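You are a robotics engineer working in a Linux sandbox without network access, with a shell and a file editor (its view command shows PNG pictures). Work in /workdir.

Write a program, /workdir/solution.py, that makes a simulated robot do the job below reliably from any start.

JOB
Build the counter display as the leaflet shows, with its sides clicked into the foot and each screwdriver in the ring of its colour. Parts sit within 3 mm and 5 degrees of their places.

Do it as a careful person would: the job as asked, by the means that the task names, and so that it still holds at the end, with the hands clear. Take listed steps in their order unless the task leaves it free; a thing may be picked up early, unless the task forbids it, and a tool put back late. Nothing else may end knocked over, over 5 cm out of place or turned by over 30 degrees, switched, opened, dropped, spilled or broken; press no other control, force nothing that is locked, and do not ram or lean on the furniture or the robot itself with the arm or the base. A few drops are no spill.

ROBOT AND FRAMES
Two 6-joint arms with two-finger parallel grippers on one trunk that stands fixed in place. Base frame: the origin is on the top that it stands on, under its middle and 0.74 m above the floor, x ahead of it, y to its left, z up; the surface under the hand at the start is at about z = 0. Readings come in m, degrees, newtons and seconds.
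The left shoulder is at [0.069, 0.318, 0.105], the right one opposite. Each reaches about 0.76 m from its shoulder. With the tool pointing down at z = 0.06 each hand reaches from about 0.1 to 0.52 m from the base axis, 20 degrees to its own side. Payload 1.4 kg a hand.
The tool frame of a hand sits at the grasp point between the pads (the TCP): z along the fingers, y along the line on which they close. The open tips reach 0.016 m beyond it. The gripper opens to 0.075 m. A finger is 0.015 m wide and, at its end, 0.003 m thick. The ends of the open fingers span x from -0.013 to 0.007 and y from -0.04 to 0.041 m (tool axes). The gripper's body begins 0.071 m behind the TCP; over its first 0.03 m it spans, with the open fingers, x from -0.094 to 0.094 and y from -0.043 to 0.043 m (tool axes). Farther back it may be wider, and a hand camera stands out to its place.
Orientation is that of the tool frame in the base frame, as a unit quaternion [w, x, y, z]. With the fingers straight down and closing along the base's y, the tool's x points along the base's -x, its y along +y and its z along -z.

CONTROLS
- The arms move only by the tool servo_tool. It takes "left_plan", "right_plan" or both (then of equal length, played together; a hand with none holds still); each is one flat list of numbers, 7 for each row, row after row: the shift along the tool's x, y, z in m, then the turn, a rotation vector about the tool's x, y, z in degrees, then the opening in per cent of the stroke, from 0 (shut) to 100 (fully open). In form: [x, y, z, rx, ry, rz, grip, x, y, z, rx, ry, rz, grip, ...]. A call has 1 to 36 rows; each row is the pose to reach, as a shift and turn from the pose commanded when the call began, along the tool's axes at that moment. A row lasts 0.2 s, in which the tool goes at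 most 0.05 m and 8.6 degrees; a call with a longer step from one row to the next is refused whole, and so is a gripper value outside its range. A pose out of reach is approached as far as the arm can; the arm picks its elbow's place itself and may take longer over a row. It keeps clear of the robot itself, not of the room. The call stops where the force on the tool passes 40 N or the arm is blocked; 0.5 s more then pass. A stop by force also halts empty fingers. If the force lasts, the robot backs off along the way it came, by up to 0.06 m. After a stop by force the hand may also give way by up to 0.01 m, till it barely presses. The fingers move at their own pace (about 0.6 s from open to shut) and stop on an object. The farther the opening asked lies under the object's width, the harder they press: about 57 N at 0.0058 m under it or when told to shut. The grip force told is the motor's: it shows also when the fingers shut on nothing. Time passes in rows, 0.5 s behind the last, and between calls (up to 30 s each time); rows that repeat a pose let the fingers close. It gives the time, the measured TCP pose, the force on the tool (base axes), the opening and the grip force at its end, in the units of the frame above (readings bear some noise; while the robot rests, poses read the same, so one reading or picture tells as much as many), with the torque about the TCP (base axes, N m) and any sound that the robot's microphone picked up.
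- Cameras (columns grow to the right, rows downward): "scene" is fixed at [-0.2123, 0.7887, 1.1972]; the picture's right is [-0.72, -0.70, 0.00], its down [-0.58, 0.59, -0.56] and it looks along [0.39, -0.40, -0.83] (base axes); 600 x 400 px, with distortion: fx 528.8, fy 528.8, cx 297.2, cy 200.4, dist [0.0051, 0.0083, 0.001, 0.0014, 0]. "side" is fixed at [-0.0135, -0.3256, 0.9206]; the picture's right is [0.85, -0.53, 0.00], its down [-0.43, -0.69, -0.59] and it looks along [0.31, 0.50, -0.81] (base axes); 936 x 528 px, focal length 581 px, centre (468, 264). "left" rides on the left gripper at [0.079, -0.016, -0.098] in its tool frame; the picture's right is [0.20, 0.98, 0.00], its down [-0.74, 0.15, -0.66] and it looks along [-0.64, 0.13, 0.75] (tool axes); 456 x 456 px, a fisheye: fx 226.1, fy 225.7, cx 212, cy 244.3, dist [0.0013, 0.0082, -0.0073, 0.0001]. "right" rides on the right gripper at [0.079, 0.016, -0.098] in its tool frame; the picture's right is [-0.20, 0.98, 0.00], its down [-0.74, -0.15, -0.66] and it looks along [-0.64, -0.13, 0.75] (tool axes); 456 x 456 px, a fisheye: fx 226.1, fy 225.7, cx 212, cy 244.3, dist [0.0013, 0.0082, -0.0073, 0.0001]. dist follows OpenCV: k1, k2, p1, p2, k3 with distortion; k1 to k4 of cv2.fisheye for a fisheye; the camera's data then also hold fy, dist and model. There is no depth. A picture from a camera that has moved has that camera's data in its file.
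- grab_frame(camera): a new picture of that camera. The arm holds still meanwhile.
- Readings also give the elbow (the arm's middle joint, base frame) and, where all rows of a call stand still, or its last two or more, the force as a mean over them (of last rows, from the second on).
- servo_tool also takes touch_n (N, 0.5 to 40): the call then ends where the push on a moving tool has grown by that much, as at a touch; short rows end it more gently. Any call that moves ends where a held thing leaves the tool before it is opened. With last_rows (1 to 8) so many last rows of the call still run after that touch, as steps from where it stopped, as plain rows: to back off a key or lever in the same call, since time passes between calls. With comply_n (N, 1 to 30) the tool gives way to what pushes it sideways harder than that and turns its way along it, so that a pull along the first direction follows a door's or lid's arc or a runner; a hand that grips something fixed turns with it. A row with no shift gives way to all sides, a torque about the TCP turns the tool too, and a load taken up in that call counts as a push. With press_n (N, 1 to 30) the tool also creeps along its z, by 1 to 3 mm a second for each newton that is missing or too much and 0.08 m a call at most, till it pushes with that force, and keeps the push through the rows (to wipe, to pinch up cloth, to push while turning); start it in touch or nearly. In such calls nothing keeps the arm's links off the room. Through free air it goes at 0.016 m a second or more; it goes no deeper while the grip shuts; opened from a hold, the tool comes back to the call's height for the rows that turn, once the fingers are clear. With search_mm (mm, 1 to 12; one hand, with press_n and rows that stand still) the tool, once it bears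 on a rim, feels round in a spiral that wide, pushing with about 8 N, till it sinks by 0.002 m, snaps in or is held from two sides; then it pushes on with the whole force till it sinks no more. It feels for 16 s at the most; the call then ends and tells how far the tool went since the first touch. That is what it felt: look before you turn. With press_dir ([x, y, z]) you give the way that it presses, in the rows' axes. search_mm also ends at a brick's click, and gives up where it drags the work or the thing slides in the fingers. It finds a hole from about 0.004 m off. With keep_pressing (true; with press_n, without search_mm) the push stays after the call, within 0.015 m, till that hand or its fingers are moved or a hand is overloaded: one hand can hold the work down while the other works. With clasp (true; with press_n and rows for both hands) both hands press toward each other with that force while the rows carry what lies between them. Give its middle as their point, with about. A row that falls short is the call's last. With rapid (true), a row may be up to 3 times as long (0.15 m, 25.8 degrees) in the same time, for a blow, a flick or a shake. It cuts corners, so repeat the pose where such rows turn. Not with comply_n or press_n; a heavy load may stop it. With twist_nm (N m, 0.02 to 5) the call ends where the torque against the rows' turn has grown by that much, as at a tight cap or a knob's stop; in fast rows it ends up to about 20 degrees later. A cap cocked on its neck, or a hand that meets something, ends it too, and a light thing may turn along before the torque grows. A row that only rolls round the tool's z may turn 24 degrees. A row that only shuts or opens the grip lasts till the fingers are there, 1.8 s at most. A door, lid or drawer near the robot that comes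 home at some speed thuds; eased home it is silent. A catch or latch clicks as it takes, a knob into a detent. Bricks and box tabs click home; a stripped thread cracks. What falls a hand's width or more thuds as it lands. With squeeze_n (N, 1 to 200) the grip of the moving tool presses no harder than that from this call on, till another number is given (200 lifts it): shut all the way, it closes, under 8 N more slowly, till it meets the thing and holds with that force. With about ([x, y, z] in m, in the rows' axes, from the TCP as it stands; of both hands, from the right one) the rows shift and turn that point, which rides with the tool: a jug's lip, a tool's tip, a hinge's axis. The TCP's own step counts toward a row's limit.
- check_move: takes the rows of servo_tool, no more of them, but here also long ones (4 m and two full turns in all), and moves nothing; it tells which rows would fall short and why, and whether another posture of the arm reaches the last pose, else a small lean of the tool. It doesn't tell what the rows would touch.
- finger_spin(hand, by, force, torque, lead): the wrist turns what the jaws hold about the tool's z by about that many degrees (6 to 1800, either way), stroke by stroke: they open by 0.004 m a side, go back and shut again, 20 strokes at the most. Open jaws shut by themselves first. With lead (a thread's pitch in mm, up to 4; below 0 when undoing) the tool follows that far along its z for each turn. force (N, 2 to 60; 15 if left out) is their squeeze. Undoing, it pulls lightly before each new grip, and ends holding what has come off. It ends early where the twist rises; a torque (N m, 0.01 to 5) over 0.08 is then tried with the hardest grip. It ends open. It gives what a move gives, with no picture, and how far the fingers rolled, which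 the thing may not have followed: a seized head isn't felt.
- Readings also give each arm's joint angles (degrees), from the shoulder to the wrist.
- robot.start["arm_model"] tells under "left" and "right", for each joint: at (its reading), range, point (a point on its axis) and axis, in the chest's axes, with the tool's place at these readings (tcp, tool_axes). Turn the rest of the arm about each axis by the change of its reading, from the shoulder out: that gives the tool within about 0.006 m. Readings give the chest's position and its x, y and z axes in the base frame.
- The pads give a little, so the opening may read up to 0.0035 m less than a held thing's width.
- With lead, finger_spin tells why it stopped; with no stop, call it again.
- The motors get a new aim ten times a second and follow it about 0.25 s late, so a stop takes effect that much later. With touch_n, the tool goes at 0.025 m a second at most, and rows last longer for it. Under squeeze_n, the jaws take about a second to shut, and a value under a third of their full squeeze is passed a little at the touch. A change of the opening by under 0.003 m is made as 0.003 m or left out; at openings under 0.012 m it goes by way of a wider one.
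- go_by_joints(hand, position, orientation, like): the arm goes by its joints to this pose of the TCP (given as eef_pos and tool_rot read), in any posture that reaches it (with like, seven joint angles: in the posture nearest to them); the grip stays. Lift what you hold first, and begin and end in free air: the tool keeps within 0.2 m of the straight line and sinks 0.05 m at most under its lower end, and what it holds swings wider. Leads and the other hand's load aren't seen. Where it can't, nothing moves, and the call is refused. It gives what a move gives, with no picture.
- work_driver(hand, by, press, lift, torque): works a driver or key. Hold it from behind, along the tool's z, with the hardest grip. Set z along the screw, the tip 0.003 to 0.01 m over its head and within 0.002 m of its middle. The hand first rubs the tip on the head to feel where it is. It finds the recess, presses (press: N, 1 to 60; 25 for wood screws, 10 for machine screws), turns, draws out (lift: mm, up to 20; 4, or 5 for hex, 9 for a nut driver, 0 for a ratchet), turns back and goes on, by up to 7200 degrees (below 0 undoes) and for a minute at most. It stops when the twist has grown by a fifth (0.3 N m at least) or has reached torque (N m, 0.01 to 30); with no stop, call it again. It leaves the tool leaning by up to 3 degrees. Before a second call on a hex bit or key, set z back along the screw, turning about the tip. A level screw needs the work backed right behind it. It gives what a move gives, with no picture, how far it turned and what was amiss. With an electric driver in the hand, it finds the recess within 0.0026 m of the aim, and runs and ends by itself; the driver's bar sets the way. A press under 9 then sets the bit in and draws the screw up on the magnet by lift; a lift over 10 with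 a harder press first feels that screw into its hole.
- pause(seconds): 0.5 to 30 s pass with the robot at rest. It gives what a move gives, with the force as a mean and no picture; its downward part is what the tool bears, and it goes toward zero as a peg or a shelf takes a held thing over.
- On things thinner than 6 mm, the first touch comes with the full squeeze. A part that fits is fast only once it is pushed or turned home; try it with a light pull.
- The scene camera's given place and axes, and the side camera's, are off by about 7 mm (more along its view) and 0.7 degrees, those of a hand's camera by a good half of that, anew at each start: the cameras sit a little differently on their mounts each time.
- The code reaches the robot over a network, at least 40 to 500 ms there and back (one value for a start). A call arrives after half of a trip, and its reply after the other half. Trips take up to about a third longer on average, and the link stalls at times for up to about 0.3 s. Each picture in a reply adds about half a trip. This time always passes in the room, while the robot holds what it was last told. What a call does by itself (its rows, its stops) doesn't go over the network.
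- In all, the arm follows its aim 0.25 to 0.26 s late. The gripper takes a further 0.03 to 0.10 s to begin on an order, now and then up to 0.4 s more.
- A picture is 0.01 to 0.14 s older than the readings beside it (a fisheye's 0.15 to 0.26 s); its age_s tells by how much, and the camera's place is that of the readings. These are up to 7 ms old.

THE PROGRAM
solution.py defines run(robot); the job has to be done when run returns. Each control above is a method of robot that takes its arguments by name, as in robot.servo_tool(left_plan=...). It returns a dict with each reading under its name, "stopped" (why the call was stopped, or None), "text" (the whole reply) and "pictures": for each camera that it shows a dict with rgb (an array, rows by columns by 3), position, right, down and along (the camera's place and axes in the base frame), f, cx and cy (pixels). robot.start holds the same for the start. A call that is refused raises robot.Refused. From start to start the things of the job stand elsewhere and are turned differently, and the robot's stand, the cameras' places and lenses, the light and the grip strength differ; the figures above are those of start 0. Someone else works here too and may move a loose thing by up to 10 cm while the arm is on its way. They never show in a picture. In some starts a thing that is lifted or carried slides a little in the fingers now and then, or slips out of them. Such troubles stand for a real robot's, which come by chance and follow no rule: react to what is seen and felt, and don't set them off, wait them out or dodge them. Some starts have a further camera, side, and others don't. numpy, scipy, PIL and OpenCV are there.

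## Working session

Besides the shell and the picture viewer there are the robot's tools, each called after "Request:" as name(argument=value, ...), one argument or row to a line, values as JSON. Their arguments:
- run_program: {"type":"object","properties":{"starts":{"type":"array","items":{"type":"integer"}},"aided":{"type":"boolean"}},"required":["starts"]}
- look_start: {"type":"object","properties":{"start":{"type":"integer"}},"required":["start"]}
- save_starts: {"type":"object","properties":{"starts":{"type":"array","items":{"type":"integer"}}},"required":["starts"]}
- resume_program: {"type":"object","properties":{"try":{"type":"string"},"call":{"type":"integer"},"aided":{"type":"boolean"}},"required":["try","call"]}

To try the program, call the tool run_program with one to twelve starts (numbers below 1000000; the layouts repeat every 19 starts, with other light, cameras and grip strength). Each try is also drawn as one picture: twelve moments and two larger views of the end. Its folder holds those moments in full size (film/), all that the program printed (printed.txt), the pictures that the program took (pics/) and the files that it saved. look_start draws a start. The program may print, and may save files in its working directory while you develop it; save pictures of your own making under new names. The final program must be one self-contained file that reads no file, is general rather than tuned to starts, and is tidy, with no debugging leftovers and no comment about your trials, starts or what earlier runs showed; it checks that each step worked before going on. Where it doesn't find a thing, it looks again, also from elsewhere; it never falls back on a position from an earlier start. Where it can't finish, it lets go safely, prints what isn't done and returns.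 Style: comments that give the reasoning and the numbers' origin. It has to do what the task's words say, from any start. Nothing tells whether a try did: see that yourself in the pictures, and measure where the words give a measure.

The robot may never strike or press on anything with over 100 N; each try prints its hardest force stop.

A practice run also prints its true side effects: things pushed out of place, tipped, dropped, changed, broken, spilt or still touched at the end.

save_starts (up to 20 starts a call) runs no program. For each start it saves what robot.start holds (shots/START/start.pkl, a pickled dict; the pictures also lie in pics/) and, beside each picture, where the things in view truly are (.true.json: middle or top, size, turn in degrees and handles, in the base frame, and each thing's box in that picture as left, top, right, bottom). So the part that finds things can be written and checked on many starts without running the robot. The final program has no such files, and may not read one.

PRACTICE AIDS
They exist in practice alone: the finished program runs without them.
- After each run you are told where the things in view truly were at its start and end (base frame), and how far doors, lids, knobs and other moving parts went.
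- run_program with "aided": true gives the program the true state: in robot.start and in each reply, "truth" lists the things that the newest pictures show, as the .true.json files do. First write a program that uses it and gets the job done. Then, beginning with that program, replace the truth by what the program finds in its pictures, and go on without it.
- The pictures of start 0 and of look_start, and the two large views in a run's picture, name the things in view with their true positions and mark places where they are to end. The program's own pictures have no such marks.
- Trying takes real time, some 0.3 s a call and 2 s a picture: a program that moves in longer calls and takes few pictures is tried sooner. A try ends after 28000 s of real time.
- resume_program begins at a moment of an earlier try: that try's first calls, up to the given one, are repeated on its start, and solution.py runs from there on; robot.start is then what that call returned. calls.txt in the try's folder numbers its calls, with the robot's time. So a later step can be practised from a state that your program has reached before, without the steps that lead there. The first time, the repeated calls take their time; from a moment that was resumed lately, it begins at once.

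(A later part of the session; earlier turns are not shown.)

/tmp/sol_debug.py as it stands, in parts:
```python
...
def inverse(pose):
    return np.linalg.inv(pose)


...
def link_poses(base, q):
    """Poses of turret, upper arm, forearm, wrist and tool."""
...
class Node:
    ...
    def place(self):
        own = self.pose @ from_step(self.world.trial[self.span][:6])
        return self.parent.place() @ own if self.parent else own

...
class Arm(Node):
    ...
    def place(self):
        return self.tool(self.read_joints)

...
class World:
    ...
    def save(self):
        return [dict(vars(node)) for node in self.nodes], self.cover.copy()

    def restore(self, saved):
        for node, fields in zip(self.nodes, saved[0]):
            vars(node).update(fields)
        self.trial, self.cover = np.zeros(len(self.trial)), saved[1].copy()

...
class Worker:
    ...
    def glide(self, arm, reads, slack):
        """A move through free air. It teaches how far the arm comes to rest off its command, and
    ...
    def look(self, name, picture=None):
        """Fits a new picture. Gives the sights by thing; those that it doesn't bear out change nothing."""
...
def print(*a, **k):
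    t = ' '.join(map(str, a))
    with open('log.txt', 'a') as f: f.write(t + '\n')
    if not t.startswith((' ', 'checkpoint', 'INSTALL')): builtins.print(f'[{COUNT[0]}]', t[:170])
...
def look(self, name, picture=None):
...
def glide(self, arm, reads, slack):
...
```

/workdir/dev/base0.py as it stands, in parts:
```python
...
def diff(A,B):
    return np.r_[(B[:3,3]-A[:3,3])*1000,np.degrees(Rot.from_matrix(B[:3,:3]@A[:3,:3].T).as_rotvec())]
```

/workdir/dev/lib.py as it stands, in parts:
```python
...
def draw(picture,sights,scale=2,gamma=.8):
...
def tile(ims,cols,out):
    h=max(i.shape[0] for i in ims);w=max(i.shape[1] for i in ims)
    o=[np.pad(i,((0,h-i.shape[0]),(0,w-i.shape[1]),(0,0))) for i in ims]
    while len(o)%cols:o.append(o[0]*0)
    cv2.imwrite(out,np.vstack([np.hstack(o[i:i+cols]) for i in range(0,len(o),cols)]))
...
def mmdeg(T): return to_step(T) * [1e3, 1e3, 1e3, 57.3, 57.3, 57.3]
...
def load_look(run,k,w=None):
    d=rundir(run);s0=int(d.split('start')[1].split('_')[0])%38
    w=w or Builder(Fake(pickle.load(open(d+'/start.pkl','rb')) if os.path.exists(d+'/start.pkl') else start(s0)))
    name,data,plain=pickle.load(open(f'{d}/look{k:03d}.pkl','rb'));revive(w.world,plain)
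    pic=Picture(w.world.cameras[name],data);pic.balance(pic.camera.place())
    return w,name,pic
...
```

```bash
cd /workdir; sed -n '/INSTALL sign/,$p' runs/051_start100/log.txt | cut -c1-190 | head -90
```

```text
INSTALL sign t 454.7 call 183
 PICK sign right at [ 0. 50. 98.] z [ 0.   -0.94 -0.34] x [-0.    0.34 -0.94]
  look 67 right c189 t474 [-0.3 -0.7 -0.  -0.1 -0.1 -0.4] foot:0.72/28 rest:0.97/89 leaflet:0.99/37 sign:0.82/48 second:0.96/87 three:0.85/25 two:0.91/13
  look 68 right c191 t478 [-1.1 -0.7  0.3 -0.   0.2 -0.2] foot:0.78/15 rest:0.96/62 leaflet:0.97/35 sign:0.77/56 second:0.99/72 three:0.78/15
  look 69 right c193 t482 [ 0.1 -0.6  0.1 -0.1  0.4  0.1] rest:0.94/36 leaflet:0.99/36 sign:0.68/100 second:0.93/63
   clamp w 0.0043 [ 0.4 -0.  -0.2 -0.   0.1 -0. ]
  look 70 right c198 t490 [-0.3  0.2  0.2  0.3  0.1  0.1] rest:0.96/28 leaflet:0.99/39 sign:0.83/108 second:0.91/41
     in hand w 0.0043 [-1.8 -0.3 -0.6  0.1 -0.9 -0. ]
checkpoint sign_above call 202 time 511.7
  look 71 right c203 t512 [ 0.8 -0.8  1.1  0.  -0.1  0.2] leaflet:0.73/29 sign:0.75/108 first:0.86/57 three:0.95/87 two:0.97/23 orange:0.88/12
  look 72 left c204 t512 [ 0.9 -0.8  0.2 -0.2  0.  -0.1] leaflet:0.30/32 rest:0.96/9 sign:1.00/123 first:0.92/95 second:0.92/72 three:0.96/279 two:0.90/62 yellow:0.91/20 blue:0.88/37 red:0.9
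     in hand w 0.0043 [-0.5 -0.   0.3  0.4 -0.1 -0.2]
     seen [-0.   0.9 42.2 -0.9  1.  47.6] rot [ 1.4 -0.7 -0.2]
  look 73 right c206 t516 [-0.1 -0.4  0.3 -0.   0.2  0.2] leaflet:0.71/28 sign:0.76/107 first:0.87/58 three:0.96/93 two:0.98/27 yellow:0.83/7 orange:0.93/11
  look 74 left c207 t516 [-0.2 -0.1  0.  -0.  -0.  -0.1] leaflet:0.30/30 rest:0.96/9 sign:0.99/122 first:0.91/92 second:0.90/69 three:0.95/280 two:0.93/62 yellow:0.82/20 blue:0.88/37 red:0.9
     in hand w 0.0043 [-0.3 -0.3  0.3  0.2 -0.1 -0.1]
     seen [ 0.4  0.8 38.3  0.9  0.8 37.4] rot [-0.2  0.3  0.1]
     bear (0,) [-1.1  0.5 30.5 -0.4  0.5 30.1] rot [-0.1  0.1  0.2] F [2.2 1.6 1.4]
  look 75 right c213 t527 [-0.6  0.4 -0.2 -0.  -0.2  0. ] leaflet:0.74/29 sign:0.74/108 first:0.88/57 three:0.97/97 two:0.91/32 orange:0.86/11
  look 76 left c214 t527 [-0.1 -0.   0.  -0.  -0.  -0. ] leaflet:0.29/29 rest:0.93/9 sign:1.00/118 first:0.86/90 second:0.90/67 three:0.95/280 two:0.90/62 yellow:0.89/20 blue:0.83/37 red:0.9
     in hand w 0.0043 [-0.3 -0.2  0.1  0.4 -0.  -0.1]
     seen [ 0.8 -0.2 30.7  0.2 -0.2 30.4] rot [-0.1  0.  -0.2]
     bear (np.float64(0.0),) [ 1.  -0.3 14.6 -0.2 -0.3 15.9] rot [ 0.3 -0.4 -0.3] F [2.5 2.  0.9]
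     bear (1.2,) [ 1.2 -0.9 -1.1  0.2 -0.9 -0.1] rot [ 0.2 -0.3 -0.3] F [0.8 1.8 1. ]
  look 77 right c217 t534 [0.2 0.6 0.8 0.1 0.1 0. ] leaflet:0.70/30 sign:0.70/89 first:0.78/39 second:0.62/26 three:0.92/116 two:0.88/40 orange:0.86/11 green:1.00/10
  look 78 left c218 t534 [-0.1 -0.  -0.  -0.  -0.   0. ] leaflet:0.20/37 rest:0.96/9 sign:0.98/144 first:0.95/77 second:0.92/55 three:0.94/280 two:0.90/62 yellow:0.95/20 blue:0.85/37 red:0.9
     in hand w 0.0043 [ 0.4 -0.4  0.6  0.6 -0.1 -0. ]
     seen [ 1.6 -0.2 -1.3 -0.1 -0.2 -0.4] rot [ 0.2 -0.2 -0.4]
checkpoint sign_in call 218 time 534.0
  look 79 right c222 t542 [-0.   0.2  0.2  0.   0.1  0.1] leaflet:0.72/31 sign:0.80/68 first:0.73/32 second:0.93/44 three:0.89/124 two:0.95/46 yellow:0.87/7 blue:0.55/11 orange:0.88/10 green
  look 80 left c223 t542 [-0.1  0.1 -0.1 -0.  -0.  -0. ] leaflet:0.17/41 rest:0.96/9 sign:0.77/167 first:0.94/77 second:0.91/55 three:0.95/280 two:0.93/62 yellow:0.93/20 blue:0.83/37 red:0.9
     confirm [ 0.2  3.3 -0.7 -0.1  3.3 -0.8] rot [-0.   0.  -0.1]
install: the sign sits 3.3 mm off its place
INSTALL sign t 549.8 call 226
 PICK sign right at [ 0. 90. 58.] z [ 0.   -0.98  0.17] x [ 0.   -0.17 -0.98]
  look 81 right c230 t562 [ 0.4  0.4 -1.2 -0.1  0.3  0.1] leaflet:0.94/34 sign:0.66/45 first:0.94/9 second:0.86/93 three:0.98/21 two:0.81/12 yellow:0.92/6 blue:0.92/16
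  look 82 right c233 t567 [-1.   1.2 -0.2 -0.  -0.  -0.1] leaflet:0.92/32 sign:0.64/50 first:1.00/11 second:0.94/78 three:0.98/26 blue:0.88/12
  look 83 right c235 t571 [-0.2  0.5 -0.3 -0.   0.1  0. ] sign:0.34/73 leaflet:0.83/28 first:0.86/24 second:0.83/60 three:0.75/35
   clamp w 0.0043 [-0.8  0.   0.4  0.  -0.  -0. ]
install: the right arm was held up 29 mm from its aim
install: the right arm was held up 35 mm from its aim
install: the right arm was held up 35 mm from its aim
install: the right arm was held up 35 mm from its aim
install: the right arm was held up 35 mm from its aim
install: the right arm was held up 36 mm from its aim
install: the right arm was held up 37 mm from its aim
 MEET [ 49. -18. 115.  -2.  -4. -77.] at [  0. -10.  98.] z [-0.    0.17 -0.98] x [-0.    0.98  0.17]
   call 267 stopped in row 24 (right hand): the arm was blocked; the commanded pose is now the measured one None F [-0.4, 1.0, -1.3] w 0.0045
put_down: the right arm was stopped: stopped in row 24 (right hand): the arm was blocked; the commanded pose is now the measured one
 MEET [ 40. -32. 116.   6. -27. -73.] at [  0. -10.  98.] z [-0.    0.17 -0.98] x [-0.    0.98  0.17]
   call 270 stopped in row 8 (right hand): the arm was blocked; the commanded pose is now the measured one None F [-0.7, 0.5, -2.1] w 0.0043
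put_down: the right arm was stopped: stopped in row 8 (right hand): the arm was blocked; the commanded pose is now the measured one
 MEET [ 40.   1.  74.  30. -41. -66.] at [  0. -10.  98.] z [-0.    0.17 -0.98] x [-0.    0.98  0.17]
   call 275 stopped in row 10 (right hand): the arm was blocked; the commanded pose is now the measured one None F [0.8, 0.3, 0.5] w 0.0043
put_down: the right arm was stopped: stopped in row 10 (right hand): the arm was blocked; the commanded pose is now the measured one
 MEET [ 40. -33. 133. -17.  -8. -66.] at [  0. -10.  98.] z [-0.    0.17 -0.98] x [-0.    0.98  0.17]
   call 278 stopped in row 14 (right hand): the arm was blocked; the commanded pose is now the measured one None F [1.0, 0.3, 0.6] w 0.0043
put_down: the right arm was stopped: stopped in row 14 (right hand): the arm was blocked; the commanded pose is now the measured one
 MEET [ 24. -33. 125.   2. -36. -57.] at [  0. -10.  98.] z [-0.    0.17 -0.98] x [-0.    0.98  0.17]
put_down: the right arm was held up 39 mm from its aim
 MEET [ 25. -24.  89.  40. -22. -65.] at [  0. -10.  98.] z [-0.    0.17 -0.98] x [-0.    0.98  0.17]
put_down: the right arm was held up 51 mm from its aim
 MEET [ 24. -29. 108.  27. -31. -61.] at [  0. -10.  98.] z [-0.    0.17 -0.98] x [-0.    0.98  0.17]
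put_down: the right arm was held up 39 mm from its aim
 MEET [ 58. -26. 125.  -3.   3. -72.] at [  0. -10.  98.] z [-0.    0.17 -0.98] x [-0.    0.98  0.17]
  look 84 right c294 t704 [-0.2  0.4 -0.3 -0.  -0.   0.2] foot:0.00/9 leaflet:0.11/31 first:0.00/56 second:0.00/106 three:0.00/131 two:0.00/120 red:0.40/10 sign:0.64/83 yellow:0.85/7 blue:0.
     in hand w 0.0043 [-2.9 -0.8 -0.8 -0.6 -4.7  0.1]
  look 85 right c298 t716 [-0.1  0.1 -0.5  0.  -0.   0. ] foot:0.00/9 leaflet:0.12/31 first:0.01/56 second:0.00/106 three:0.00/131 two:0.00/119 sign:0.69/79 yellow:0.80/7 blue:0.80/19 red:0.
  look 86 left c299 t716 [-1.   0.8  0.4 -0.1 -0.1 -0.2] foot:0.00/75 rest:0.17/72 leaflet:0.32/23 first:0.00/25 second:0.05/83 three:0.00/183 two:0.00/197 sign:0.83/85 yellow:0.97/18 blue:0
     found rest 1.51 [ 347. -167.   -0.]
  look 87 left c299 t716 [-0.1  0.1  0.2 -0.   0.  -0. ] foot:0.00/75 leaflet:0.32/23 first:0.00/26 second:0.06/83 three:0.00/183 two:0.00/197 rest:0.87/75 sign:0.83/86 yellow:0.97/18 blue:0
     in hand w 0.0043 [-3.9 -0.6 -2.2 -0.4 -4.1  0.2]
  look 88 left c300 t716 [-0.1  0.1  0.1  0.   0.  -0. ] foot:0.00/75 leaflet:0.19/23 first:0.00/25 second:0.04/83 three:0.00/184 two:0.00/197 rest:0.89/75 sign:0.87/86 yellow:0.97/18 blue:0
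  look 89 left c303 t730 [-0.1 -0.4  0.1  0.   0.  -0. ] foot:0.00/49 leaflet:0.34/24 first:0.00/11 second:0.05/87 three:0.00/178 two:0.00/201 rest:0.89/79 sign:0.93/97
  look 90 left c305 t735 [-0.7 -0.1  0.3 -0.1  0.   0.1] foot:0.00/11 leaflet:0.28/22 first:0.00/27 second:0.06/86 three:0.00/191 two:0.00/112 rest:0.85/76 sign:0.96/88
   clamp w 0.0043 [-0.1  0.   0.1  0.  -0.1  0. ]
  look 91 left c313 t749 [-0.  -0.3  0.2 -0.  -0.  -0.1] foot:0.00/11 leaflet:0.25/31 first:0.00/27 second:0.06/86 three:0.00/189 two:0.00/112 rest:0.85/76 sign:0.97/64
     in hand w 0.0043 [-1.3  0.2  0.9 -0.1 -1.7  0.2]
 MEET [-22.  16.  95.   8.  58. -99.] at [ 0. 90. 58.] z [ 0.   -0.94 -0.34] x [-0.    0.34 -0.94]
  look 92 left c317 t767 [ 0.3  0.4  0.5 -0.1 -0.2 -0.1] foot:0.00/21 second:0.00/23 three:0.00/37 rest:0.86/102 leaflet:0.65/8 sign:0.98/64
     in hand w 0.0043 [-0.5  0.1  0.5 -0.2 -0.9 -0. ]
  look 93 left c321 t778 [-0.1 -0.   0.1 -0.   0.   0. ] foot:0.00/22 second:0.00/23 three:0.00/37 rest:0.87/102 leaflet:0.65/8 sign:0.98/62
  look 94 right c322 t778 [ 0.4 -1.1 -0.5 -0.2 -0.1  0.2] foot:0.00/58 leaflet:0.02/37 first:0.05/34 second:0.03/85 three:0.00/109 two:0.01/98 rest:1.00/38 sign:0.86/62 blue:0.78/9 red:0.67/
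     in hand w 0.0043 [ 1.  -0.3 -0.8 -0.2 -1.7  0.3]
  look 95 right c323 t778 [-0.  -0.2 -0.1 -0.  -0.   0. ] foot:0.00/58 leaflet:0.02/37 first:0.05/34 second:0.04/85 three:0.01/109 two:0.01/98 rest:1.00/38 sign:0.88/62 blue:0.80/9 red:0.67/
  look 96 right c325 t787 [ 0.3 -0.2  0.4 -0.3  0.1  0.1] foot:0.00/63 leaflet:0.02/36 first:0.00/21 second:0.02/89 three:0.00/103 two:0.02/90 yellow:0.45/7 rest:1.00/39 sign:0.78/69 red:0.5
  look 97 right c327 t794 [ 0.3  0.1 -0.2 -0.1  0.   0. ] foot:0.00/68 leaflet:0.02/38 first:0.00/14 second:0.00/98 three:0.01/88 two:0.00/89 red:0.44/7 rest:0.98/39 sign:0.63/70 yellow:0.58
   clamp w 0.0043 [ 1.  -0.  -0.8 -0.   0.1 -0. ]
  look 98 right c335 t808 [ 0.2 -0.1 -0.1  0.  -0.  -0.1] foot:0.00/67 leaflet:0.00/44 first:0.02/42 second:0.00/99 three:0.01/93 two:0.01/87 rest:1.00/38 sign:0.77/66 yellow:0.67/7 blue:0.5
     in hand w 0.0043 [ 0.6 -0.3 -1.  -0.  -0.6 -0.2]
```

```bash
cd /workdir; cat dev/lib.py; cat dev/t93.py; for r in runs/046_start95 runs/051_start109 runs/051_start110; do echo $r; sed -n '/INSTALL sign/,/DONE sign/p' $r/log.txt | grep -B4 "confirm" | sed 's/\(look [0-9]* [a-z]*\).*\(sign:[^ ]*\).*/\1 \2/' | cut -c1-120; done
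```

```text
import time,glob,pickle,json,sys,os
src=''.join(open(f).read()+'\n\n' for f in sorted(glob.glob('/workdir/src/*.py')))
open('/tmp/sol_all.py','w').write(src)
exec(compile(src,'/tmp/sol_all.py','exec'))
np.set_printoptions(precision=2,suppress=True,linewidth=170)
def start(s): return pickle.load(open(f'/workdir/shots/{s}/start.pkl','rb'))
def truth(s):
    out=[]
    for k in (s,(s+19)%38):
        for f in sorted(glob.glob(f'/workdir/shots/{k}/pics/*.true.json')):
            if k!=s and False: continue
            for t in json.load(open(f))['things']:
                if not any(o['name']==t['name'] and np.abs(np.subtract(o['centre'],t['centre'])).max()<.02 for o in out): out.append(t)
        break
    return out
def true_poses(tr):
    P={};sides=[]
    for t in tr:
        n=t['name'];c=np.array(t['centre']);y=t['yaw']
        if n=='display foot': P['foot']=shift(c[0],c[1],0)@turn(2,y+90)
        elif n.endswith('rail'): P[n]=shift(c[0],c[1],c[2]-.007)@turn(2,y+90)
        elif n=='slotted panel rest': P['rest']=shift(c[0],c[1],0)@turn(2,y+90)
        elif n=='display sign': P['sign']=shift(c[0],c[1],c[2]-.055)@turn(2,y+90)
        elif n=='stepped display side': sides.append(shift(c[0],c[1],c[2]-.076)@turn(2,y+90))
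        elif n.endswith('screwdriver') and n.split()[0]+' driver' in DRIVERS and t['size'][2] in (.096,.2):
            st='stubby' in n
            # tip heading = yaw-90
            P[n.split()[0]+' driver']=shift(c[0],c[1],.0125)@turn(2,y-90)@turn(1,-90)@shift(z=-.008 if st else 0)
    sides.sort(key=lambda p:-p[1,3])
    for n,p in zip(('first side','second side'),sides): P[n]=p
    return P
def draw(picture,sights,scale=2,gamma=.8):
    im=(255*(picture.data['rgb']/255.)**gamma).astype('uint8')[...,::-1]
    im=cv2.resize(im,None,fx=scale,fy=scale,interpolation=cv2.INTER_CUBIC)
    eye=picture.camera.place()
    for s in sights:
        px,_=s.project(eye)
        ok=np.ones(len(px),bool)
        if hasattr(s,'found'): ok=(np.abs(((s.found-px)*s.normals).sum(1))<1.2)&(s.clear>.2)
        for p,o in zip(px,ok):
            q=((p+.5)*scale-.5).round().astype(int)
            if 0<=q[0]<im.shape[1] and 0<=q[1]<im.shape[0]: im[q[1],q[0]]=(0,255,0) if o else (0,0,255); 
            if scale>=2 and 0<=q[0]<im.shape[1]-1 and 0<=q[1]<im.shape[0]-1: im[q[1]:q[1]+2,q[0]:q[0]+2]=im[q[1],q[0]]
    return im
def tile(ims,cols,out):
    h=max(i.shape[0] for i in ims);w=max(i.shape[1] for i in ims)
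    o=[np.pad(i,((0,h-i.shape[0]),(0,w-i.shape[1]),(0,0))) for i in ims]
    while len(o)%cols:o.append(o[0]*0)
    cv2.imwrite(out,np.vstack([np.hstack(o[i:i+cols]) for i in range(0,len(o),cols)]))
def truth(s):
    out=[]
    for k in (s%19,s%19+19):
        for f in sorted(glob.glob(f'/workdir/shots/{k}/pics/*.true.json')):
            for t in json.load(open(f))['things']:
                if not any(o['name']==t['name'] and np.abs(np.subtract(o['centre'],t['centre'])).max()<.03 for o in out): out.append(t)
    return out
def revive(world, plain):
    world.restore(([{k: (world.nodes[v[1]] if isinstance(v, tuple) and v[0] == 'node' else v) for k, v in d.items()} for d in plain[0]], plain[1].astype(float)))
def mmdeg(T): return to_step(T) * [1e3, 1e3, 1e3, 57.3, 57.3, 57.3]
class Fake:
    def __init__(s,st): s.start=st
def rundir(run): return sorted(glob.glob('/workdir/runs/'+run+'*'),key=len)[0]
def load_look(run,k,w=None):
    d=rundir(run);s0=int(d.split('start')[1].split('_')[0])%38
    w=w or Builder(Fake(pickle.load(open(d+'/start.pkl','rb')) if os.path.exists(d+'/start.pkl') else start(s0)))
    name,data,plain=pickle.load(open(f'{d}/look{k:03d}.pkl','rb'));revive(w.world,plain)
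    pic=Picture(w.world.cameras[name],data);pic.balance(pic.camera.place())
    return w,name,pic
def _follow(self, read):
    self.read = read; self.read_joints = solve_joints(self.base, read)[0]; self.aim = read
Arm.follow = _follow
def load_ck(run,name):
    d=rundir(run);w=Builder(Fake(pickle.load(open(d+'/start.pkl','rb'))))
    plain,w.grips,w.world.breadth=pickle.load(open(f'{d}/{name}.ck','rb'));revive(w.world,plain)
    return w
exec(open('/workdir/dev/lib.py').read())
def dump(w,run,name):
    saved=w.world.save()
    plain = ([{k: (('node', w.world.nodes.index(v)) if isinstance(v, Node) else v) for k, v in d.items() if k not in ('world', 'shape', 'tried')} for d in saved[0]], saved[1])
    pickle.dump((plain,w.grips,w.world.breadth),open(f'runs/{run}/{name}.ck','wb'))
for run,k in (('046_start90',23),('046_start88',82)):
    c=load_ck(run,'first_above' if k==23 else 'two_above')
    w,name,pic=load_look(run,k); w.world.breadth=c.world.breadth; w.grips=c.grips; w.look(name,pic); dump(w,run,'crit'); print(w.grips)
runs/046_start95
     seen [ 0.  -0.4 -0.1 -0.5 -0.4 -0.2] rot [-0.  -0.  -0.1]
checkpoint sign_in call 287 time 733.6
  look 94 right sign:0.82/106
  look 95 left sign:0.74/147
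     confirm [ 0.1  3.2 -0.1  0.1  3.2 -0.1] rot [-0.   0.1  0. ]
--
  look 111 left sign:0.76/137
     refit sign
  look 112 right sign:0.83/77
  look 113 left sign:0.92/137
     confirm [ 0.6 -3.5 -0.4 -0.9 -3.5 -0.1] rot [ 0.1  0.3 -0.4]
--
     seen [ 0.6  0.5 -0.1  0.3  0.5 -0.5] rot [-0.1  0.2 -0.1]
checkpoint sign_in call 374 time 915.1
  look 126 right sign:0.80/65
  look 127 left sign:0.98/158
     confirm [ 0.7  0.8 -0.2 -0.3  0.8 -0.5] rot [-0.1  0.1 -0.3]
runs/051_start109
     seen [ 1.6  0.1 -0.5  0.1  0.1 -0.3] rot [ 0.1 -0.4 -0.4]
checkpoint sign_in call 280 time 654.3
  look 103 right sign:0.87/94
  look 104 left sign:0.79/132
     confirm [ 0.3  3.2 -0.3  0.3  3.2 -0.1] rot [ 0.   0.1 -0. ]
--
     seen [ 1.2 -0.5 -1.1  1.  -0.5  0.3] rot [ 0.4 -0.2 -0.1]
checkpoint sign_in call 335 time 758.8
  look 122 right sign:0.79/92
  look 123 left sign:0.79/151
     confirm [-0.   3.7 -0.6  0.1  3.7 -0.3] rot [0.1 0.  0. ]
--
     seen [ 0.9  0.5  0.   0.5  0.5 -0.5] rot [-0.1  0.8 -0.1]
checkpoint sign_in call 378 time 842.3
  look 136 right sign:0.83/67
  look 137 left sign:0.99/143
     confirm [ 0.3  0.7 -0.3 -0.5  0.7 -0.5] rot [-0.1  0.  -0.2]
runs/051_start110
     seen [ 0.5  0.1 -0.7  0.8  0.1 -0.5] rot [ 0.1  0.1 -0.1]
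checkpoint sign_in call 278 time 593.5
  look 95 right sign:0.73/63
  look 96 left sign:0.74/186
     confirm [-0.   4.  -0.5  0.3  4.  -0.6] rot [-0.  -0.4 -0.1]
--
     seen [ 0.5 -0.1 -0.9  1.  -0.1 -1. ] rot [-0.   0.2 -0.1]
checkpoint sign_in call 319 time 662.4
  look 109 right sign:0.75/58
  look 110 left sign:0.96/162
     confirm [-0.2 -0.1 -0.5  0.1 -0.1 -0.5] rot [ 0.  -0.4 -0.1]
```

```bash
cd /workdir; cat > dev/t96.py <<'E'
exec(open('/workdir/dev/lib.py').read())
def off(w):
    return mmdeg(inverse(w.things['foot'].place()) @ w.things['sign'].place()).round(1)[:3]
ims=[]
for run,k in (('051_start100',79),('046_start95',94),('051_start109',103),('051_start109',122),('051_start110',95),('051_start110',109),('046_start95',110)):
    w,name,p1=load_look(run,k)
    saved=w.world.save()
    _,n2,p2=load_look(run,k+1,w); w.world.restore(saved)
    print(run,k,'prior',off(w))
    for order in ((p1,p2),(p2,p1),(p2,)):
        w.world.restore(saved); out=[]
        for p in order:
            pic,s=w.look(p.camera.name,p); out.append((p.camera.name,round(s[w.things['sign']].support,2),off(w)[1]))
            if k==79 and p is p2 and len(ims)<2: ims.append(draw(pic,[s[w.things['sign']]],4))
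        print('   ',out)
tile([i[300:1500,300:1700] for i in ims],2,'v/a.png')
im=cv2.imread('v/a.png');cv2.imwrite('v/a.png',cv2.resize(im,None,fx=.6,fy=.6,interpolation=cv2.INTER_AREA))
E
python3 dev/t96.py
```

```text
051_start100 79 prior [ 51.   0. 162.]
    [('right', np.float64(0.8), np.float64(3.7)), ('left', np.float64(0.77), np.float64(3.3))]
    [('left', np.float64(0.98), np.float64(-0.7)), ('right', np.float64(0.82), np.float64(-0.3))]
    [('left', np.float64(0.98), np.float64(-0.7))]
046_start95 94 prior [ 51.   0. 162.]
    [('right', np.float64(0.82), np.float64(3.4)), ('left', np.float64(0.74), np.float64(3.2))]
    [('left', np.float64(0.99), np.float64(-0.4)), ('right', np.float64(0.82), np.float64(-0.1))]
    [('left', np.float64(0.99), np.float64(-0.4))]
051_start109 103 prior [ 51.   0. 162.]
    [('right', np.float64(0.87), np.float64(3.3)), ('left', np.float64(0.79), np.float64(3.2))]
    [('left', np.float64(0.98), np.float64(-0.4)), ('right', np.float64(0.84), np.float64(-0.1))]
    [('left', np.float64(0.98), np.float64(-0.4))]
051_start109 122 prior [ 51.   0. 162.]
    [('right', np.float64(0.79), np.float64(3.7)), ('left', np.float64(0.79), np.float64(3.7))]
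    [('left', np.float64(0.93), np.float64(-0.2)), ('right', np.float64(0.8), np.float64(-0.0))]
    [('left', np.float64(0.93), np.float64(-0.2))]
051_start110 95 prior [ 51.   0. 162.]
    [('right', np.float64(0.73), np.float64(5.1)), ('left', np.float64(0.74), np.float64(4.0))]
    [('left', np.float64(0.79), np.float64(-0.3)), ('right', np.float64(0.68), np.float64(-0.1))]
    [('left', np.float64(0.79), np.float64(-0.3))]
051_start110 109 prior [ 51.  -0. 162.]
    [('right', np.float64(0.75), np.float64(2.9)), ('left', np.float64(0.96), np.float64(-0.1))]
    [('left', np.float64(0.91), np.float64(-0.2)), ('right', np.float64(0.79), np.float64(-0.2))]
    [('left', np.float64(0.91), np.float64(-0.2))]
046_start95 110 prior [ 51.  -0. 162.]
    [('right', np.float64(0.82), np.float64(2.6)), ('left', np.float64(0.76), np.float64(3.5))]
    [('left', np.float64(0.92), np.float64(-3.4)), ('right', np.float64(0.82), np.float64(-3.3))]
    [('left', np.float64(0.92), np.float64(-3.4))]
```

View /workdir/v/a.png

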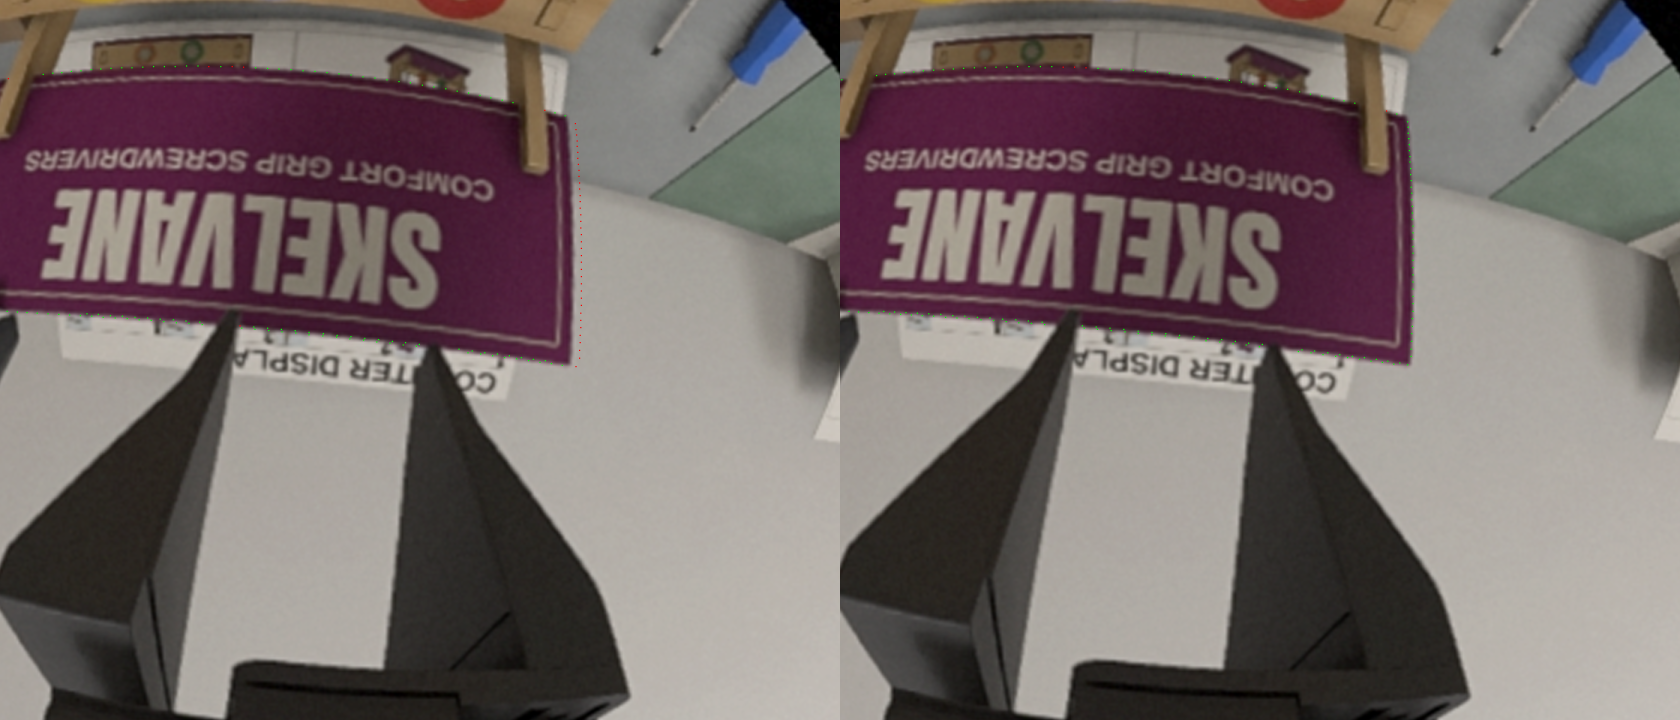

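```bash
cd /workdir; cat > dev/t97.py <<'E'
exec(open('/workdir/dev/lib.py').read())
rows=[]
for d in sorted(glob.glob('runs/*/glide.txt')):
    if 'start90' in d and '046' in d or 'start100' in d or 'start103' in d or 'start104' in d: continue
    g=np.loadtxt(d,ndmin=2); rows.append(g)
g=np.vstack(rows); print(len(g))
reach=np.linalg.norm(link_poses(np.eye(4),g[:,20:26])[-1][:,:2,3],axis=1)
short=np.linalg.norm(g[:,5:8],axis=1)
for lo in np.arange(0,.8,.1):
    for wl,wh in ((0,15),(15,60),(60,2000)):
        m=(reach>=lo)&(reach<lo+.1)&(g[:,2]>=wl)&(g[:,2]<wh)
        if m.sum(): print(f'{lo:.1f} way {wl}-{wh} n {m.sum()}',np.percentile(short[m],[50,95,99,100]).round(1))
E
python3 dev/t97.py; cat src/d_planner.py; grep -n "def plan_view" -A45 src/f_grasps.py
```

```text
5267
0.1 way 0-15 n 102 [1.2 2.3 3.  3.7]
0.1 way 15-60 n 143 [2.3 4.8 5.3 5.7]
0.1 way 60-2000 n 202 [2.4 4.4 5.2 5.3]
0.2 way 0-15 n 618 [1.2 2.4 3.5 5.5]
0.2 way 15-60 n 434 [ 2.2  5.8  7.7 14.7]
0.2 way 60-2000 n 876 [ 2.7  5.8  7.6 11.1]
0.3 way 0-15 n 682 [1.3 2.7 3.6 5.6]
0.3 way 15-60 n 366 [2.5 7.7 9.1 9.7]
0.3 way 60-2000 n 357 [3.1 6.8 8.8 9.9]
0.4 way 0-15 n 521 [1.5 3.5 4.9 7.1]
0.4 way 15-60 n 291 [ 3.2  9.  10.7 11.7]
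0.4 way 60-2000 n 190 [3.8 7.5 9.2 9.9]
0.5 way 0-15 n 199 [1.8 4.3 5.7 6.1]
0.5 way 15-60 n 69 [ 3.7 11.1 17.5 17.6]
0.5 way 60-2000 n 105 [ 4.6 10.4 11.4 12.4]
0.6 way 0-15 n 68 [ 1.7  5.2  8.1 11.7]
0.6 way 15-60 n 12 [ 2.8  9.3 12.7 13.6]
0.6 way 60-2000 n 32 [ 4.9 11.1 12.3 12.5]
# ---------------------------------------------------------------------------------------------
# Keeping clear of the room
# ---------------------------------------------------------------------------------------------

FAR = 0.03            # clearances beyond this don't matter
TRAVEL_GAP = 0.02     # the arm trails its aim and cuts corners by a centimetre or so
JOINT_REACH = np.array([0.35, 0.4, 0.35, 0.25, 0.17, 0.1]) * np.pi / 180   # m that the hand sweeps per degree
# Turret, upper arm and forearm as boxes (middle, half size). The robot keeps the hand's flanks farther
# from them than their size needs; check_move refuses about where these two spheres would touch.
OWN_LINKS = np.array([[(5, 0, -35), (45, 42, 70)], [(0, 0, 130), (35, 40, 150)], [(90, 0, 50), (110, 30, 40)]]) * MM
FLANKS = np.array([(-20, -87, -60, 18), (-20, 87, -60, 18)]) * MM


def fixtures(world):
    """Boxes round the trunk, and over the neighbouring work, which is not looked at: its parts are
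    under 65 mm high and its leaflets stand in line with ours."""
    room = Shape()
    room.box((-400, -55, 0), (50, 55, 900))
    room.box((700, -1500, 0), (900, 1500, 900))
    for y in (-300, 300):
        room.box((24, y - 100, 0), (96, y + 100, 8))
        room.box((25, y - 35, 0), (95, y + 35, 140))
    for near, far, height in ((world.breadth[0] / MM - 45, -1500, 65), (world.breadth[1] / MM + 130, 1500, 40)):
        room.box((130, near, 0), (700, far, height))
        room.box((540, near, 0), (700, far, 280))
    return gather([(np.eye(4), room.boxes, 0)])


class Space:
    """The free room for one arm with the given opening. `load` is a thing and its pose in the hand.
    The other arm counts as it stands or at `other_joints`, and `berth` wider."""

    def __init__(self, world, arm, width, load=None, ignore=(), others=True, other_joints=None, berth=0.0):
        self.world, self.arm = world, arm
        self.spheres = arm_spheres(width)
        camera = arm.camera.pose @ shift(z=-0.012)
        self.spheres[-1] = np.vstack([self.spheres[-1], [*camera[:3, 3], 0.022]])
        if load:
            skin = carry(load[1], load[0].shape.skin())   # it may have turned in the pads by 3 degrees
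            self.spheres[-1] = np.vstack([self.spheres[-1], np.c_[skin, 0.05 * np.linalg.norm(skin, axis=1)]])
        boxes = [fixtures(world), *(gather([(t.place(), t.shape.boxes, 0)]) for t in world.known()
                                    if not t.rides(arm) and t not in ignore)]
        for other in world.arms.values():
            if other is not arm:   # the robot keeps a hand about 65 mm from the other arm's base axis
                boxes.append((other.base[None], np.array([[0.068, 0.068, 0.105]])))
            if other is not arm and others:
                joints = other.read_joints if other_joints is None else other_joints
                lens = other.tool(joints) @ other.camera.pose @ shift(z=-0.012)
                poses, half = join(other.boxes(joints), (lens[None], np.full((1, 3), 0.025)))
                boxes.append((poses, half + berth))
        self.poses, self.half = join(*boxes)
        self.local = inverse(self.poses)
        self.bounds = (np.abs(self.poses[:, :3, :3]) @ self.half[..., None])[..., 0] + FAR

    def clearance(self, joints, low=False):
        """The least distance to anything for each posture of a stack. A low hand may skim the table."""
        links = self.arm.links(joints)
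        points = np.concatenate([carry(pose, spheres[:, :3]) for pose, spheres in zip(links[1:], self.spheres)], 1)
        radii = np.concatenate(self.spheres)[:, 3]
        out = np.minimum((points[..., 2] - radii).min(1) * (20 if low else 1), FAR)
        hand = np.vstack([self.spheres[-1], FLANKS])
        for link, (middle, half) in zip(links, OWN_LINKS):
            own = box_distance(carry(inverse(link) @ links[-1], hand[:, :3]) - middle, half) - hand[:, 3]
            out = np.minimum(out, own.min(1))
        return np.minimum(out, self.distance(points, radii))

    def distance(self, points, radii):
        """The least distance to the room's boxes for each set of spheres in a stack."""
        out = np.full(len(points), FAR)
        least, most = (points - radii[:, None]).min(1), (points + radii[:, None]).max(1)
        middles = self.poses[:, None, :3, 3]
        near = ((least < middles + self.bounds[:, None]) & (most > middles - self.bounds[:, None])).all(-1)
        for k in np.flatnonzero(near.any(1)):
            distance = box_distance(carry(self.local[k], points[near[k]]), self.half[k]) - radii
            out[near[k]] = np.minimum(out[near[k]], distance.min(1))
        return out

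    def rate(self, *stages, need=0.003):
        """How safely the hand can take true poses: up to 1, and under 0 where it can't. Each stage
        is a stack, and the worst stage counts."""
        out = np.ones(len(stages[0]))
        for tools in stages:
            for part in np.array_split(np.flatnonzero(out > 0), len(out) // 400 + 1):
                if len(part):
                    joints, room = self.arm.solve(tools[part])
                    out[part] = np.minimum(out[part], (room - 2) / 10)
                    joints, part = joints[out[part] > 0], part[out[part] > 0]
                if len(part):
                    out[part] = np.minimum(out[part], (self.clearance(joints, low=True) - need) / 0.008)
        return out

    def route(self, start, goal):
        """Postures from start to goal with free straight joint moves between them. Two trees of
        such moves grow from the ends till they meet; then the way is pulled taut."""
        ends, rng = np.array([start, goal]), self.world.rng
        gaps, room, gain = self.clearance(ends), min(self.arm.room(ends).min() - 1, 3), 0.12

        def length(steps):
            return np.linalg.norm(steps * JOINT_REACH, axis=-1)

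        def advance(a, b):
            """The postures from a toward b, as far as they are free, and whether that is all the way.
            Near its ends, a way only has to gain room step by step."""
            line = np.linspace(a, b, int(length(b - a) / 0.012) + 2)[1:]
            wanted = np.minimum((gaps - 0.002 + gain * length(line[:, None] - ends)).min(1), TRAVEL_GAP)
            free = np.logical_and.accumulate((self.clearance(line) > wanted) & (self.arm.room(line) > room))
            return line[free], free[-1]

        def grow(tree, target):
            """Each tree holds its postures, and for each the way to it from the root."""
            nodes, ways = tree
            near = length(np.array(nodes) - target).argmin()
            line, reached = advance(nodes[near], target)
            for node in line[::-1][::5][::-1]:
                nodes.append(node)
                ways.append([*ways[near], node])
            return reached

        trees = [([end], [[end]]) for end in ends]
        for k in range(4000):
            gain = 0.12 if k < 1000 else 0.04
            own, other = trees[k % 2], trees[1 - k % 2]
            if k:
                about = own[0][rng.integers(len(own[0]))] if rng.uniform() < 0.5 else start + rng.uniform() * (goal - start)
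                grow(own, about + rng.normal(size=6) * rng.choice([0.3, 1, 1.6]) * [20, 20, 20, 25, 25, 35])
            if grow(other, own[0][-1]):
                way = trees[0][1][-1] + trees[1][1][-1][-2::-1]
                break
        else:
            raise Trouble(f"no free way for the {self.arm.name} arm")
        for _ in range(100 * (len(way) > 2)):
            i, j = np.sort(rng.choice(len(way) - 1, 2, replace=False)) if len(way) > 2 else (0, 0)
            a, b = (way[n] + rng.choice([out, rng.uniform()]) * (way[n + 1] - way[n]) for n, out in ((i, 0), (j, 1)))
            shorter = [*way[:i + 1], a, b, *way[j + 1:]]
            shorter = [shorter[0], *(q for p, q in zip(shorter, shorter[1:]) if length(q - p) > 1e-9)]
            # Each corner costs a stop, which is worth about 50 mm of way.
            if (length(np.diff(shorter, axis=0)) + 0.05).sum() < (length(np.diff(way, axis=0)) + 0.05).sum() and advance(a, b)[1]:
                way = shorter
        return way
317:def plan_view(world, arm, points, facing, others=(None,)):
318-    """A posture from which the hand's camera shows the points from near by, as nearly against the
319-    direction `facing` as it can, and clear of these postures of the other arm. Gives a score, too."""
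320-    spaces = [Space(world, arm, arm.width, other_joints=joints, berth=0.01) for joints in others]
321-    room = join(*(other.boxes() for other in world.arms.values() if other is not arm), world.boxes())
322-    joints, views = postures_toward(arm, points.mean(0), 20000), [(0, arm.read_joints)]
323-    for scatter in (8, 4, 0):
324-        eyes = arm.tool(joints) @ arm.camera.pose
325-        local = carry(inverse(eyes), points)
326-        distance = np.linalg.norm(local, axis=-1)
327-        square = np.clip(unit(eyes[:, :3, 3] - points.mean(0)) @ facing, 0, 0.9)
328-        scores = square ** 2 / np.maximum(distance.mean(1), 0.2) * ((local[..., 2] / distance).min(1) > 0.68)
329-        best = np.argsort(-scores * (arm.room(joints) > 6))[:800]
330-        for space in spaces:
331-            best = best[space.clearance(joints[best]) > FAR - MM]
332-        views += [(scores[k] * (1 - hidden(eyes[k, :3, 3], points, join(room, arm.boxes(joints[k]))).mean()) ** 4, joints[k])
333-                  for k in best[:120]]
334-        views.sort(key=lambda view: -view[0])
335-        joints = np.repeat([view[1] for view in views[:10]], 200, 0)
336-        joints = joints + scatter * world.rng.normal(size=joints.shape)
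337-    return views[0]
```

```bash
cd /workdir; cat >> dev/t97.py <<'E'
again=np.r_[False,(np.abs(np.diff(g[:,20:26],axis=0)).max(1)<0.06)&(np.diff(g[:,0])==1)]
print('again',again.sum(),np.percentile(short[again],[50,95,99,99.9,100]).round(1))
for k in np.argsort(-short*again)[:6]: print(g[k,:8],reach[k].round(2))
for name,lim in (('now',g[:,3]+np.minimum(.15*g[:,2],20)),('reach',g[:,3]+np.minimum(.6*reach*g[:,2],20))):
    r=short/lim; print(name,np.sort(r)[-10:].round(2))
E
python3 dev/t97.py | tail -10; sed -n 1,60p src/b_shapes.py; grep -n "def sign_shape" -A16 src/b_shapes.py; grep -n "class Trouble" -A3 src/*.py
```

```text
0.6 way 60-2000 n 32 [ 4.9 11.1 12.3 12.5]
again 1004 [1.3 2.8 4.  5.  6.1]
[497.     1.     1.97   9.     0.    -0.33  -0.37  -6.04] 0.57
[405.     0.     3.61   9.     0.     1.83  -4.13   2.07] 0.23
[406.     0.     2.95   9.     0.     1.74  -4.04   1.88] 0.23
[317.     1.     7.91  10.     0.    -2.59  -0.95   3.78] 0.49
[246.     1.     2.63   9.     0.    -0.34  -0.54   4.63] 0.65
[226.     1.    11.02  10.     0.    -0.52  -1.     4.5 ] 0.59
now [0.73 0.75 0.79 0.85 0.9  0.93 0.94 0.98 1.06 1.06]
reach [0.63 0.64 0.68 0.69 0.77 0.79 0.79 0.81 0.9  0.96]


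# ---------------------------------------------------------------------------------------------
# Shapes, in mm. Outer sizes are the parts' own; details were measured in rectified close-ups.
# ---------------------------------------------------------------------------------------------

PURPLE, WOOD, RED, BLUE, YELLOW, GREEN, ORANGE, STEEL, BLACK, PAPER = range(10)
# Kinds of edge: between two faces, round a dark opening, between two colours on one face, and one
# that is always seen against the background.
RIM, OPENING, PRINT, OUTLINE = range(4)


class Shape:
    """What the cameras and the planner know of a thing."""

    def __init__(self):
        self.edges = np.zeros((0, 14))   # point, tangent, the normals of both faces, colour, kind
        self.probes = np.zeros((0, 5))   # point, colour, +1 where that colour must be and -1 where not
        self.boxes = np.zeros((0, 2, 3))  # middle, half size
        self.shrink = 0.6 * MM           # the boxes hide the thing's own edges only this far inside
        self.proof = 0.7                 # the share of its edges that a picture must bear out
        self.stances = [(np.eye(4), spread(0.1, 0.05))]   # how it may rest, and how exactly

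    def edge(self, a, b, normal, other, colour, kind=RIM, spacing=4.0):
        """Samples along a straight edge. For an opening or a print, `other` points away from the colour."""
        a, b = np.asarray(a, float), np.asarray(b, float)
        length = np.linalg.norm(b - a)
        count = max(1, int(length / spacing))
        points = a + np.outer(np.linspace(0, 1, count + 2)[1:-1], b - a)
        rest = np.r_[(b - a) / length, unit(np.asarray(normal, float)), unit(np.asarray(other, float)), colour, kind]
        self.edges = np.vstack([self.edges, np.c_[points * MM, np.tile(rest, (count, 1))]])

    def outline(self, corners, normal, colour, kind, spacing=4.0, hole=False):
        """A closed line on a face, anticlockwise about its normal; the colour lies outside a hole."""
        corners = np.asarray(corners, float)
        for a, b in zip(corners, np.roll(corners, -1, 0)):
            self.edge(a, b, normal, np.cross(b - a, normal) * (-1 if hole else 1), colour, kind, spacing)

    def prism(self, corners, depth, colour, spacing=4.0):
        """A flat part: corners of one face, anticlockwise about `depth`, which leads to the other."""
        corners, depth = np.asarray(corners, float), np.asarray(depth, float)
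        outward = unit(np.cross(np.roll(corners, -1, 0) - corners, depth))
        for k, (a, b) in enumerate(zip(corners, np.roll(corners, -1, 0))):
            if np.linalg.norm(b - a) > 4:
                self.edge(a, b, -depth, outward[k], colour, spacing=spacing)
                self.edge(a + depth, b + depth, depth, outward[k], colour, spacing=spacing)
            if np.cross(outward[k - 1], outward[k]) @ depth > 0:
                self.edge(a, a + depth, outward[k - 1], outward[k], colour, spacing=min(spacing, 3.0))

    def loft(self, profile, sides, colour, spacing=3.0):
        """A faceted round part about z from (z, radius) pairs, with corners on the y axis."""
        angles = np.radians(90 + 360 * np.arange(sides) / sides)
        spokes = np.c_[np.cos(angles), np.sin(angles), np.zeros(sides)]
        rings = [spokes * radius + [0, 0, z] for z, radius in profile]
        for low, high in zip(rings, rings[1:]):
            faces = np.cross(np.roll(low, -1, 0) - low, high - low)
            for k in range(sides):
                self.edge(low[k], high[k], faces[k - 1], faces[k], colour, spacing=spacing)
        return rings

165:def sign_shape():
166-    """The origin lies at the middle of the lower edge. Both faces bear the same print."""
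167-    shape = board(2.5, 130, 110, PURPLE, 5)
168-    shape.stances = [(shift(z=5 * MM), spread(0.7, (0.3, 2.5, 0)))]
169-    shape.probe(0, np.linspace(-118, 118, 7), [22, 98], PURPLE)
170-    shape.probe(0, [-118, 118], [47, 72], PURPLE)
171-    shape.probe(0, np.linspace(-118, 118, 7), 120, PURPLE, -1)
172-    shape.probe(0, [-140, 140], [30, 60, 95], PURPLE, -1)
173-    return shape
174-
175-
176-def rest_shape():
177-    shape = board(138, 88, REST_TOP, WOOD, 6)
178-    shape.probe(np.linspace(-128, 128, 6), [-40, 35, 80], REST_TOP, WOOD)
179-    shape.probe([-152, 152], np.linspace(-75, 75, 4), 12, WOOD, -1)
180-    shape.probe(np.linspace(-120, 120, 5), [-102, 102], 12, WOOD, -1)
181-    return shape
src/a_geometry.py:12:class Trouble(Exception):
src/a_geometry.py-13-    """A step did not work out; the text says what was seen or felt."""
src/a_geometry.py-14-
src/a_geometry.py-15-
```

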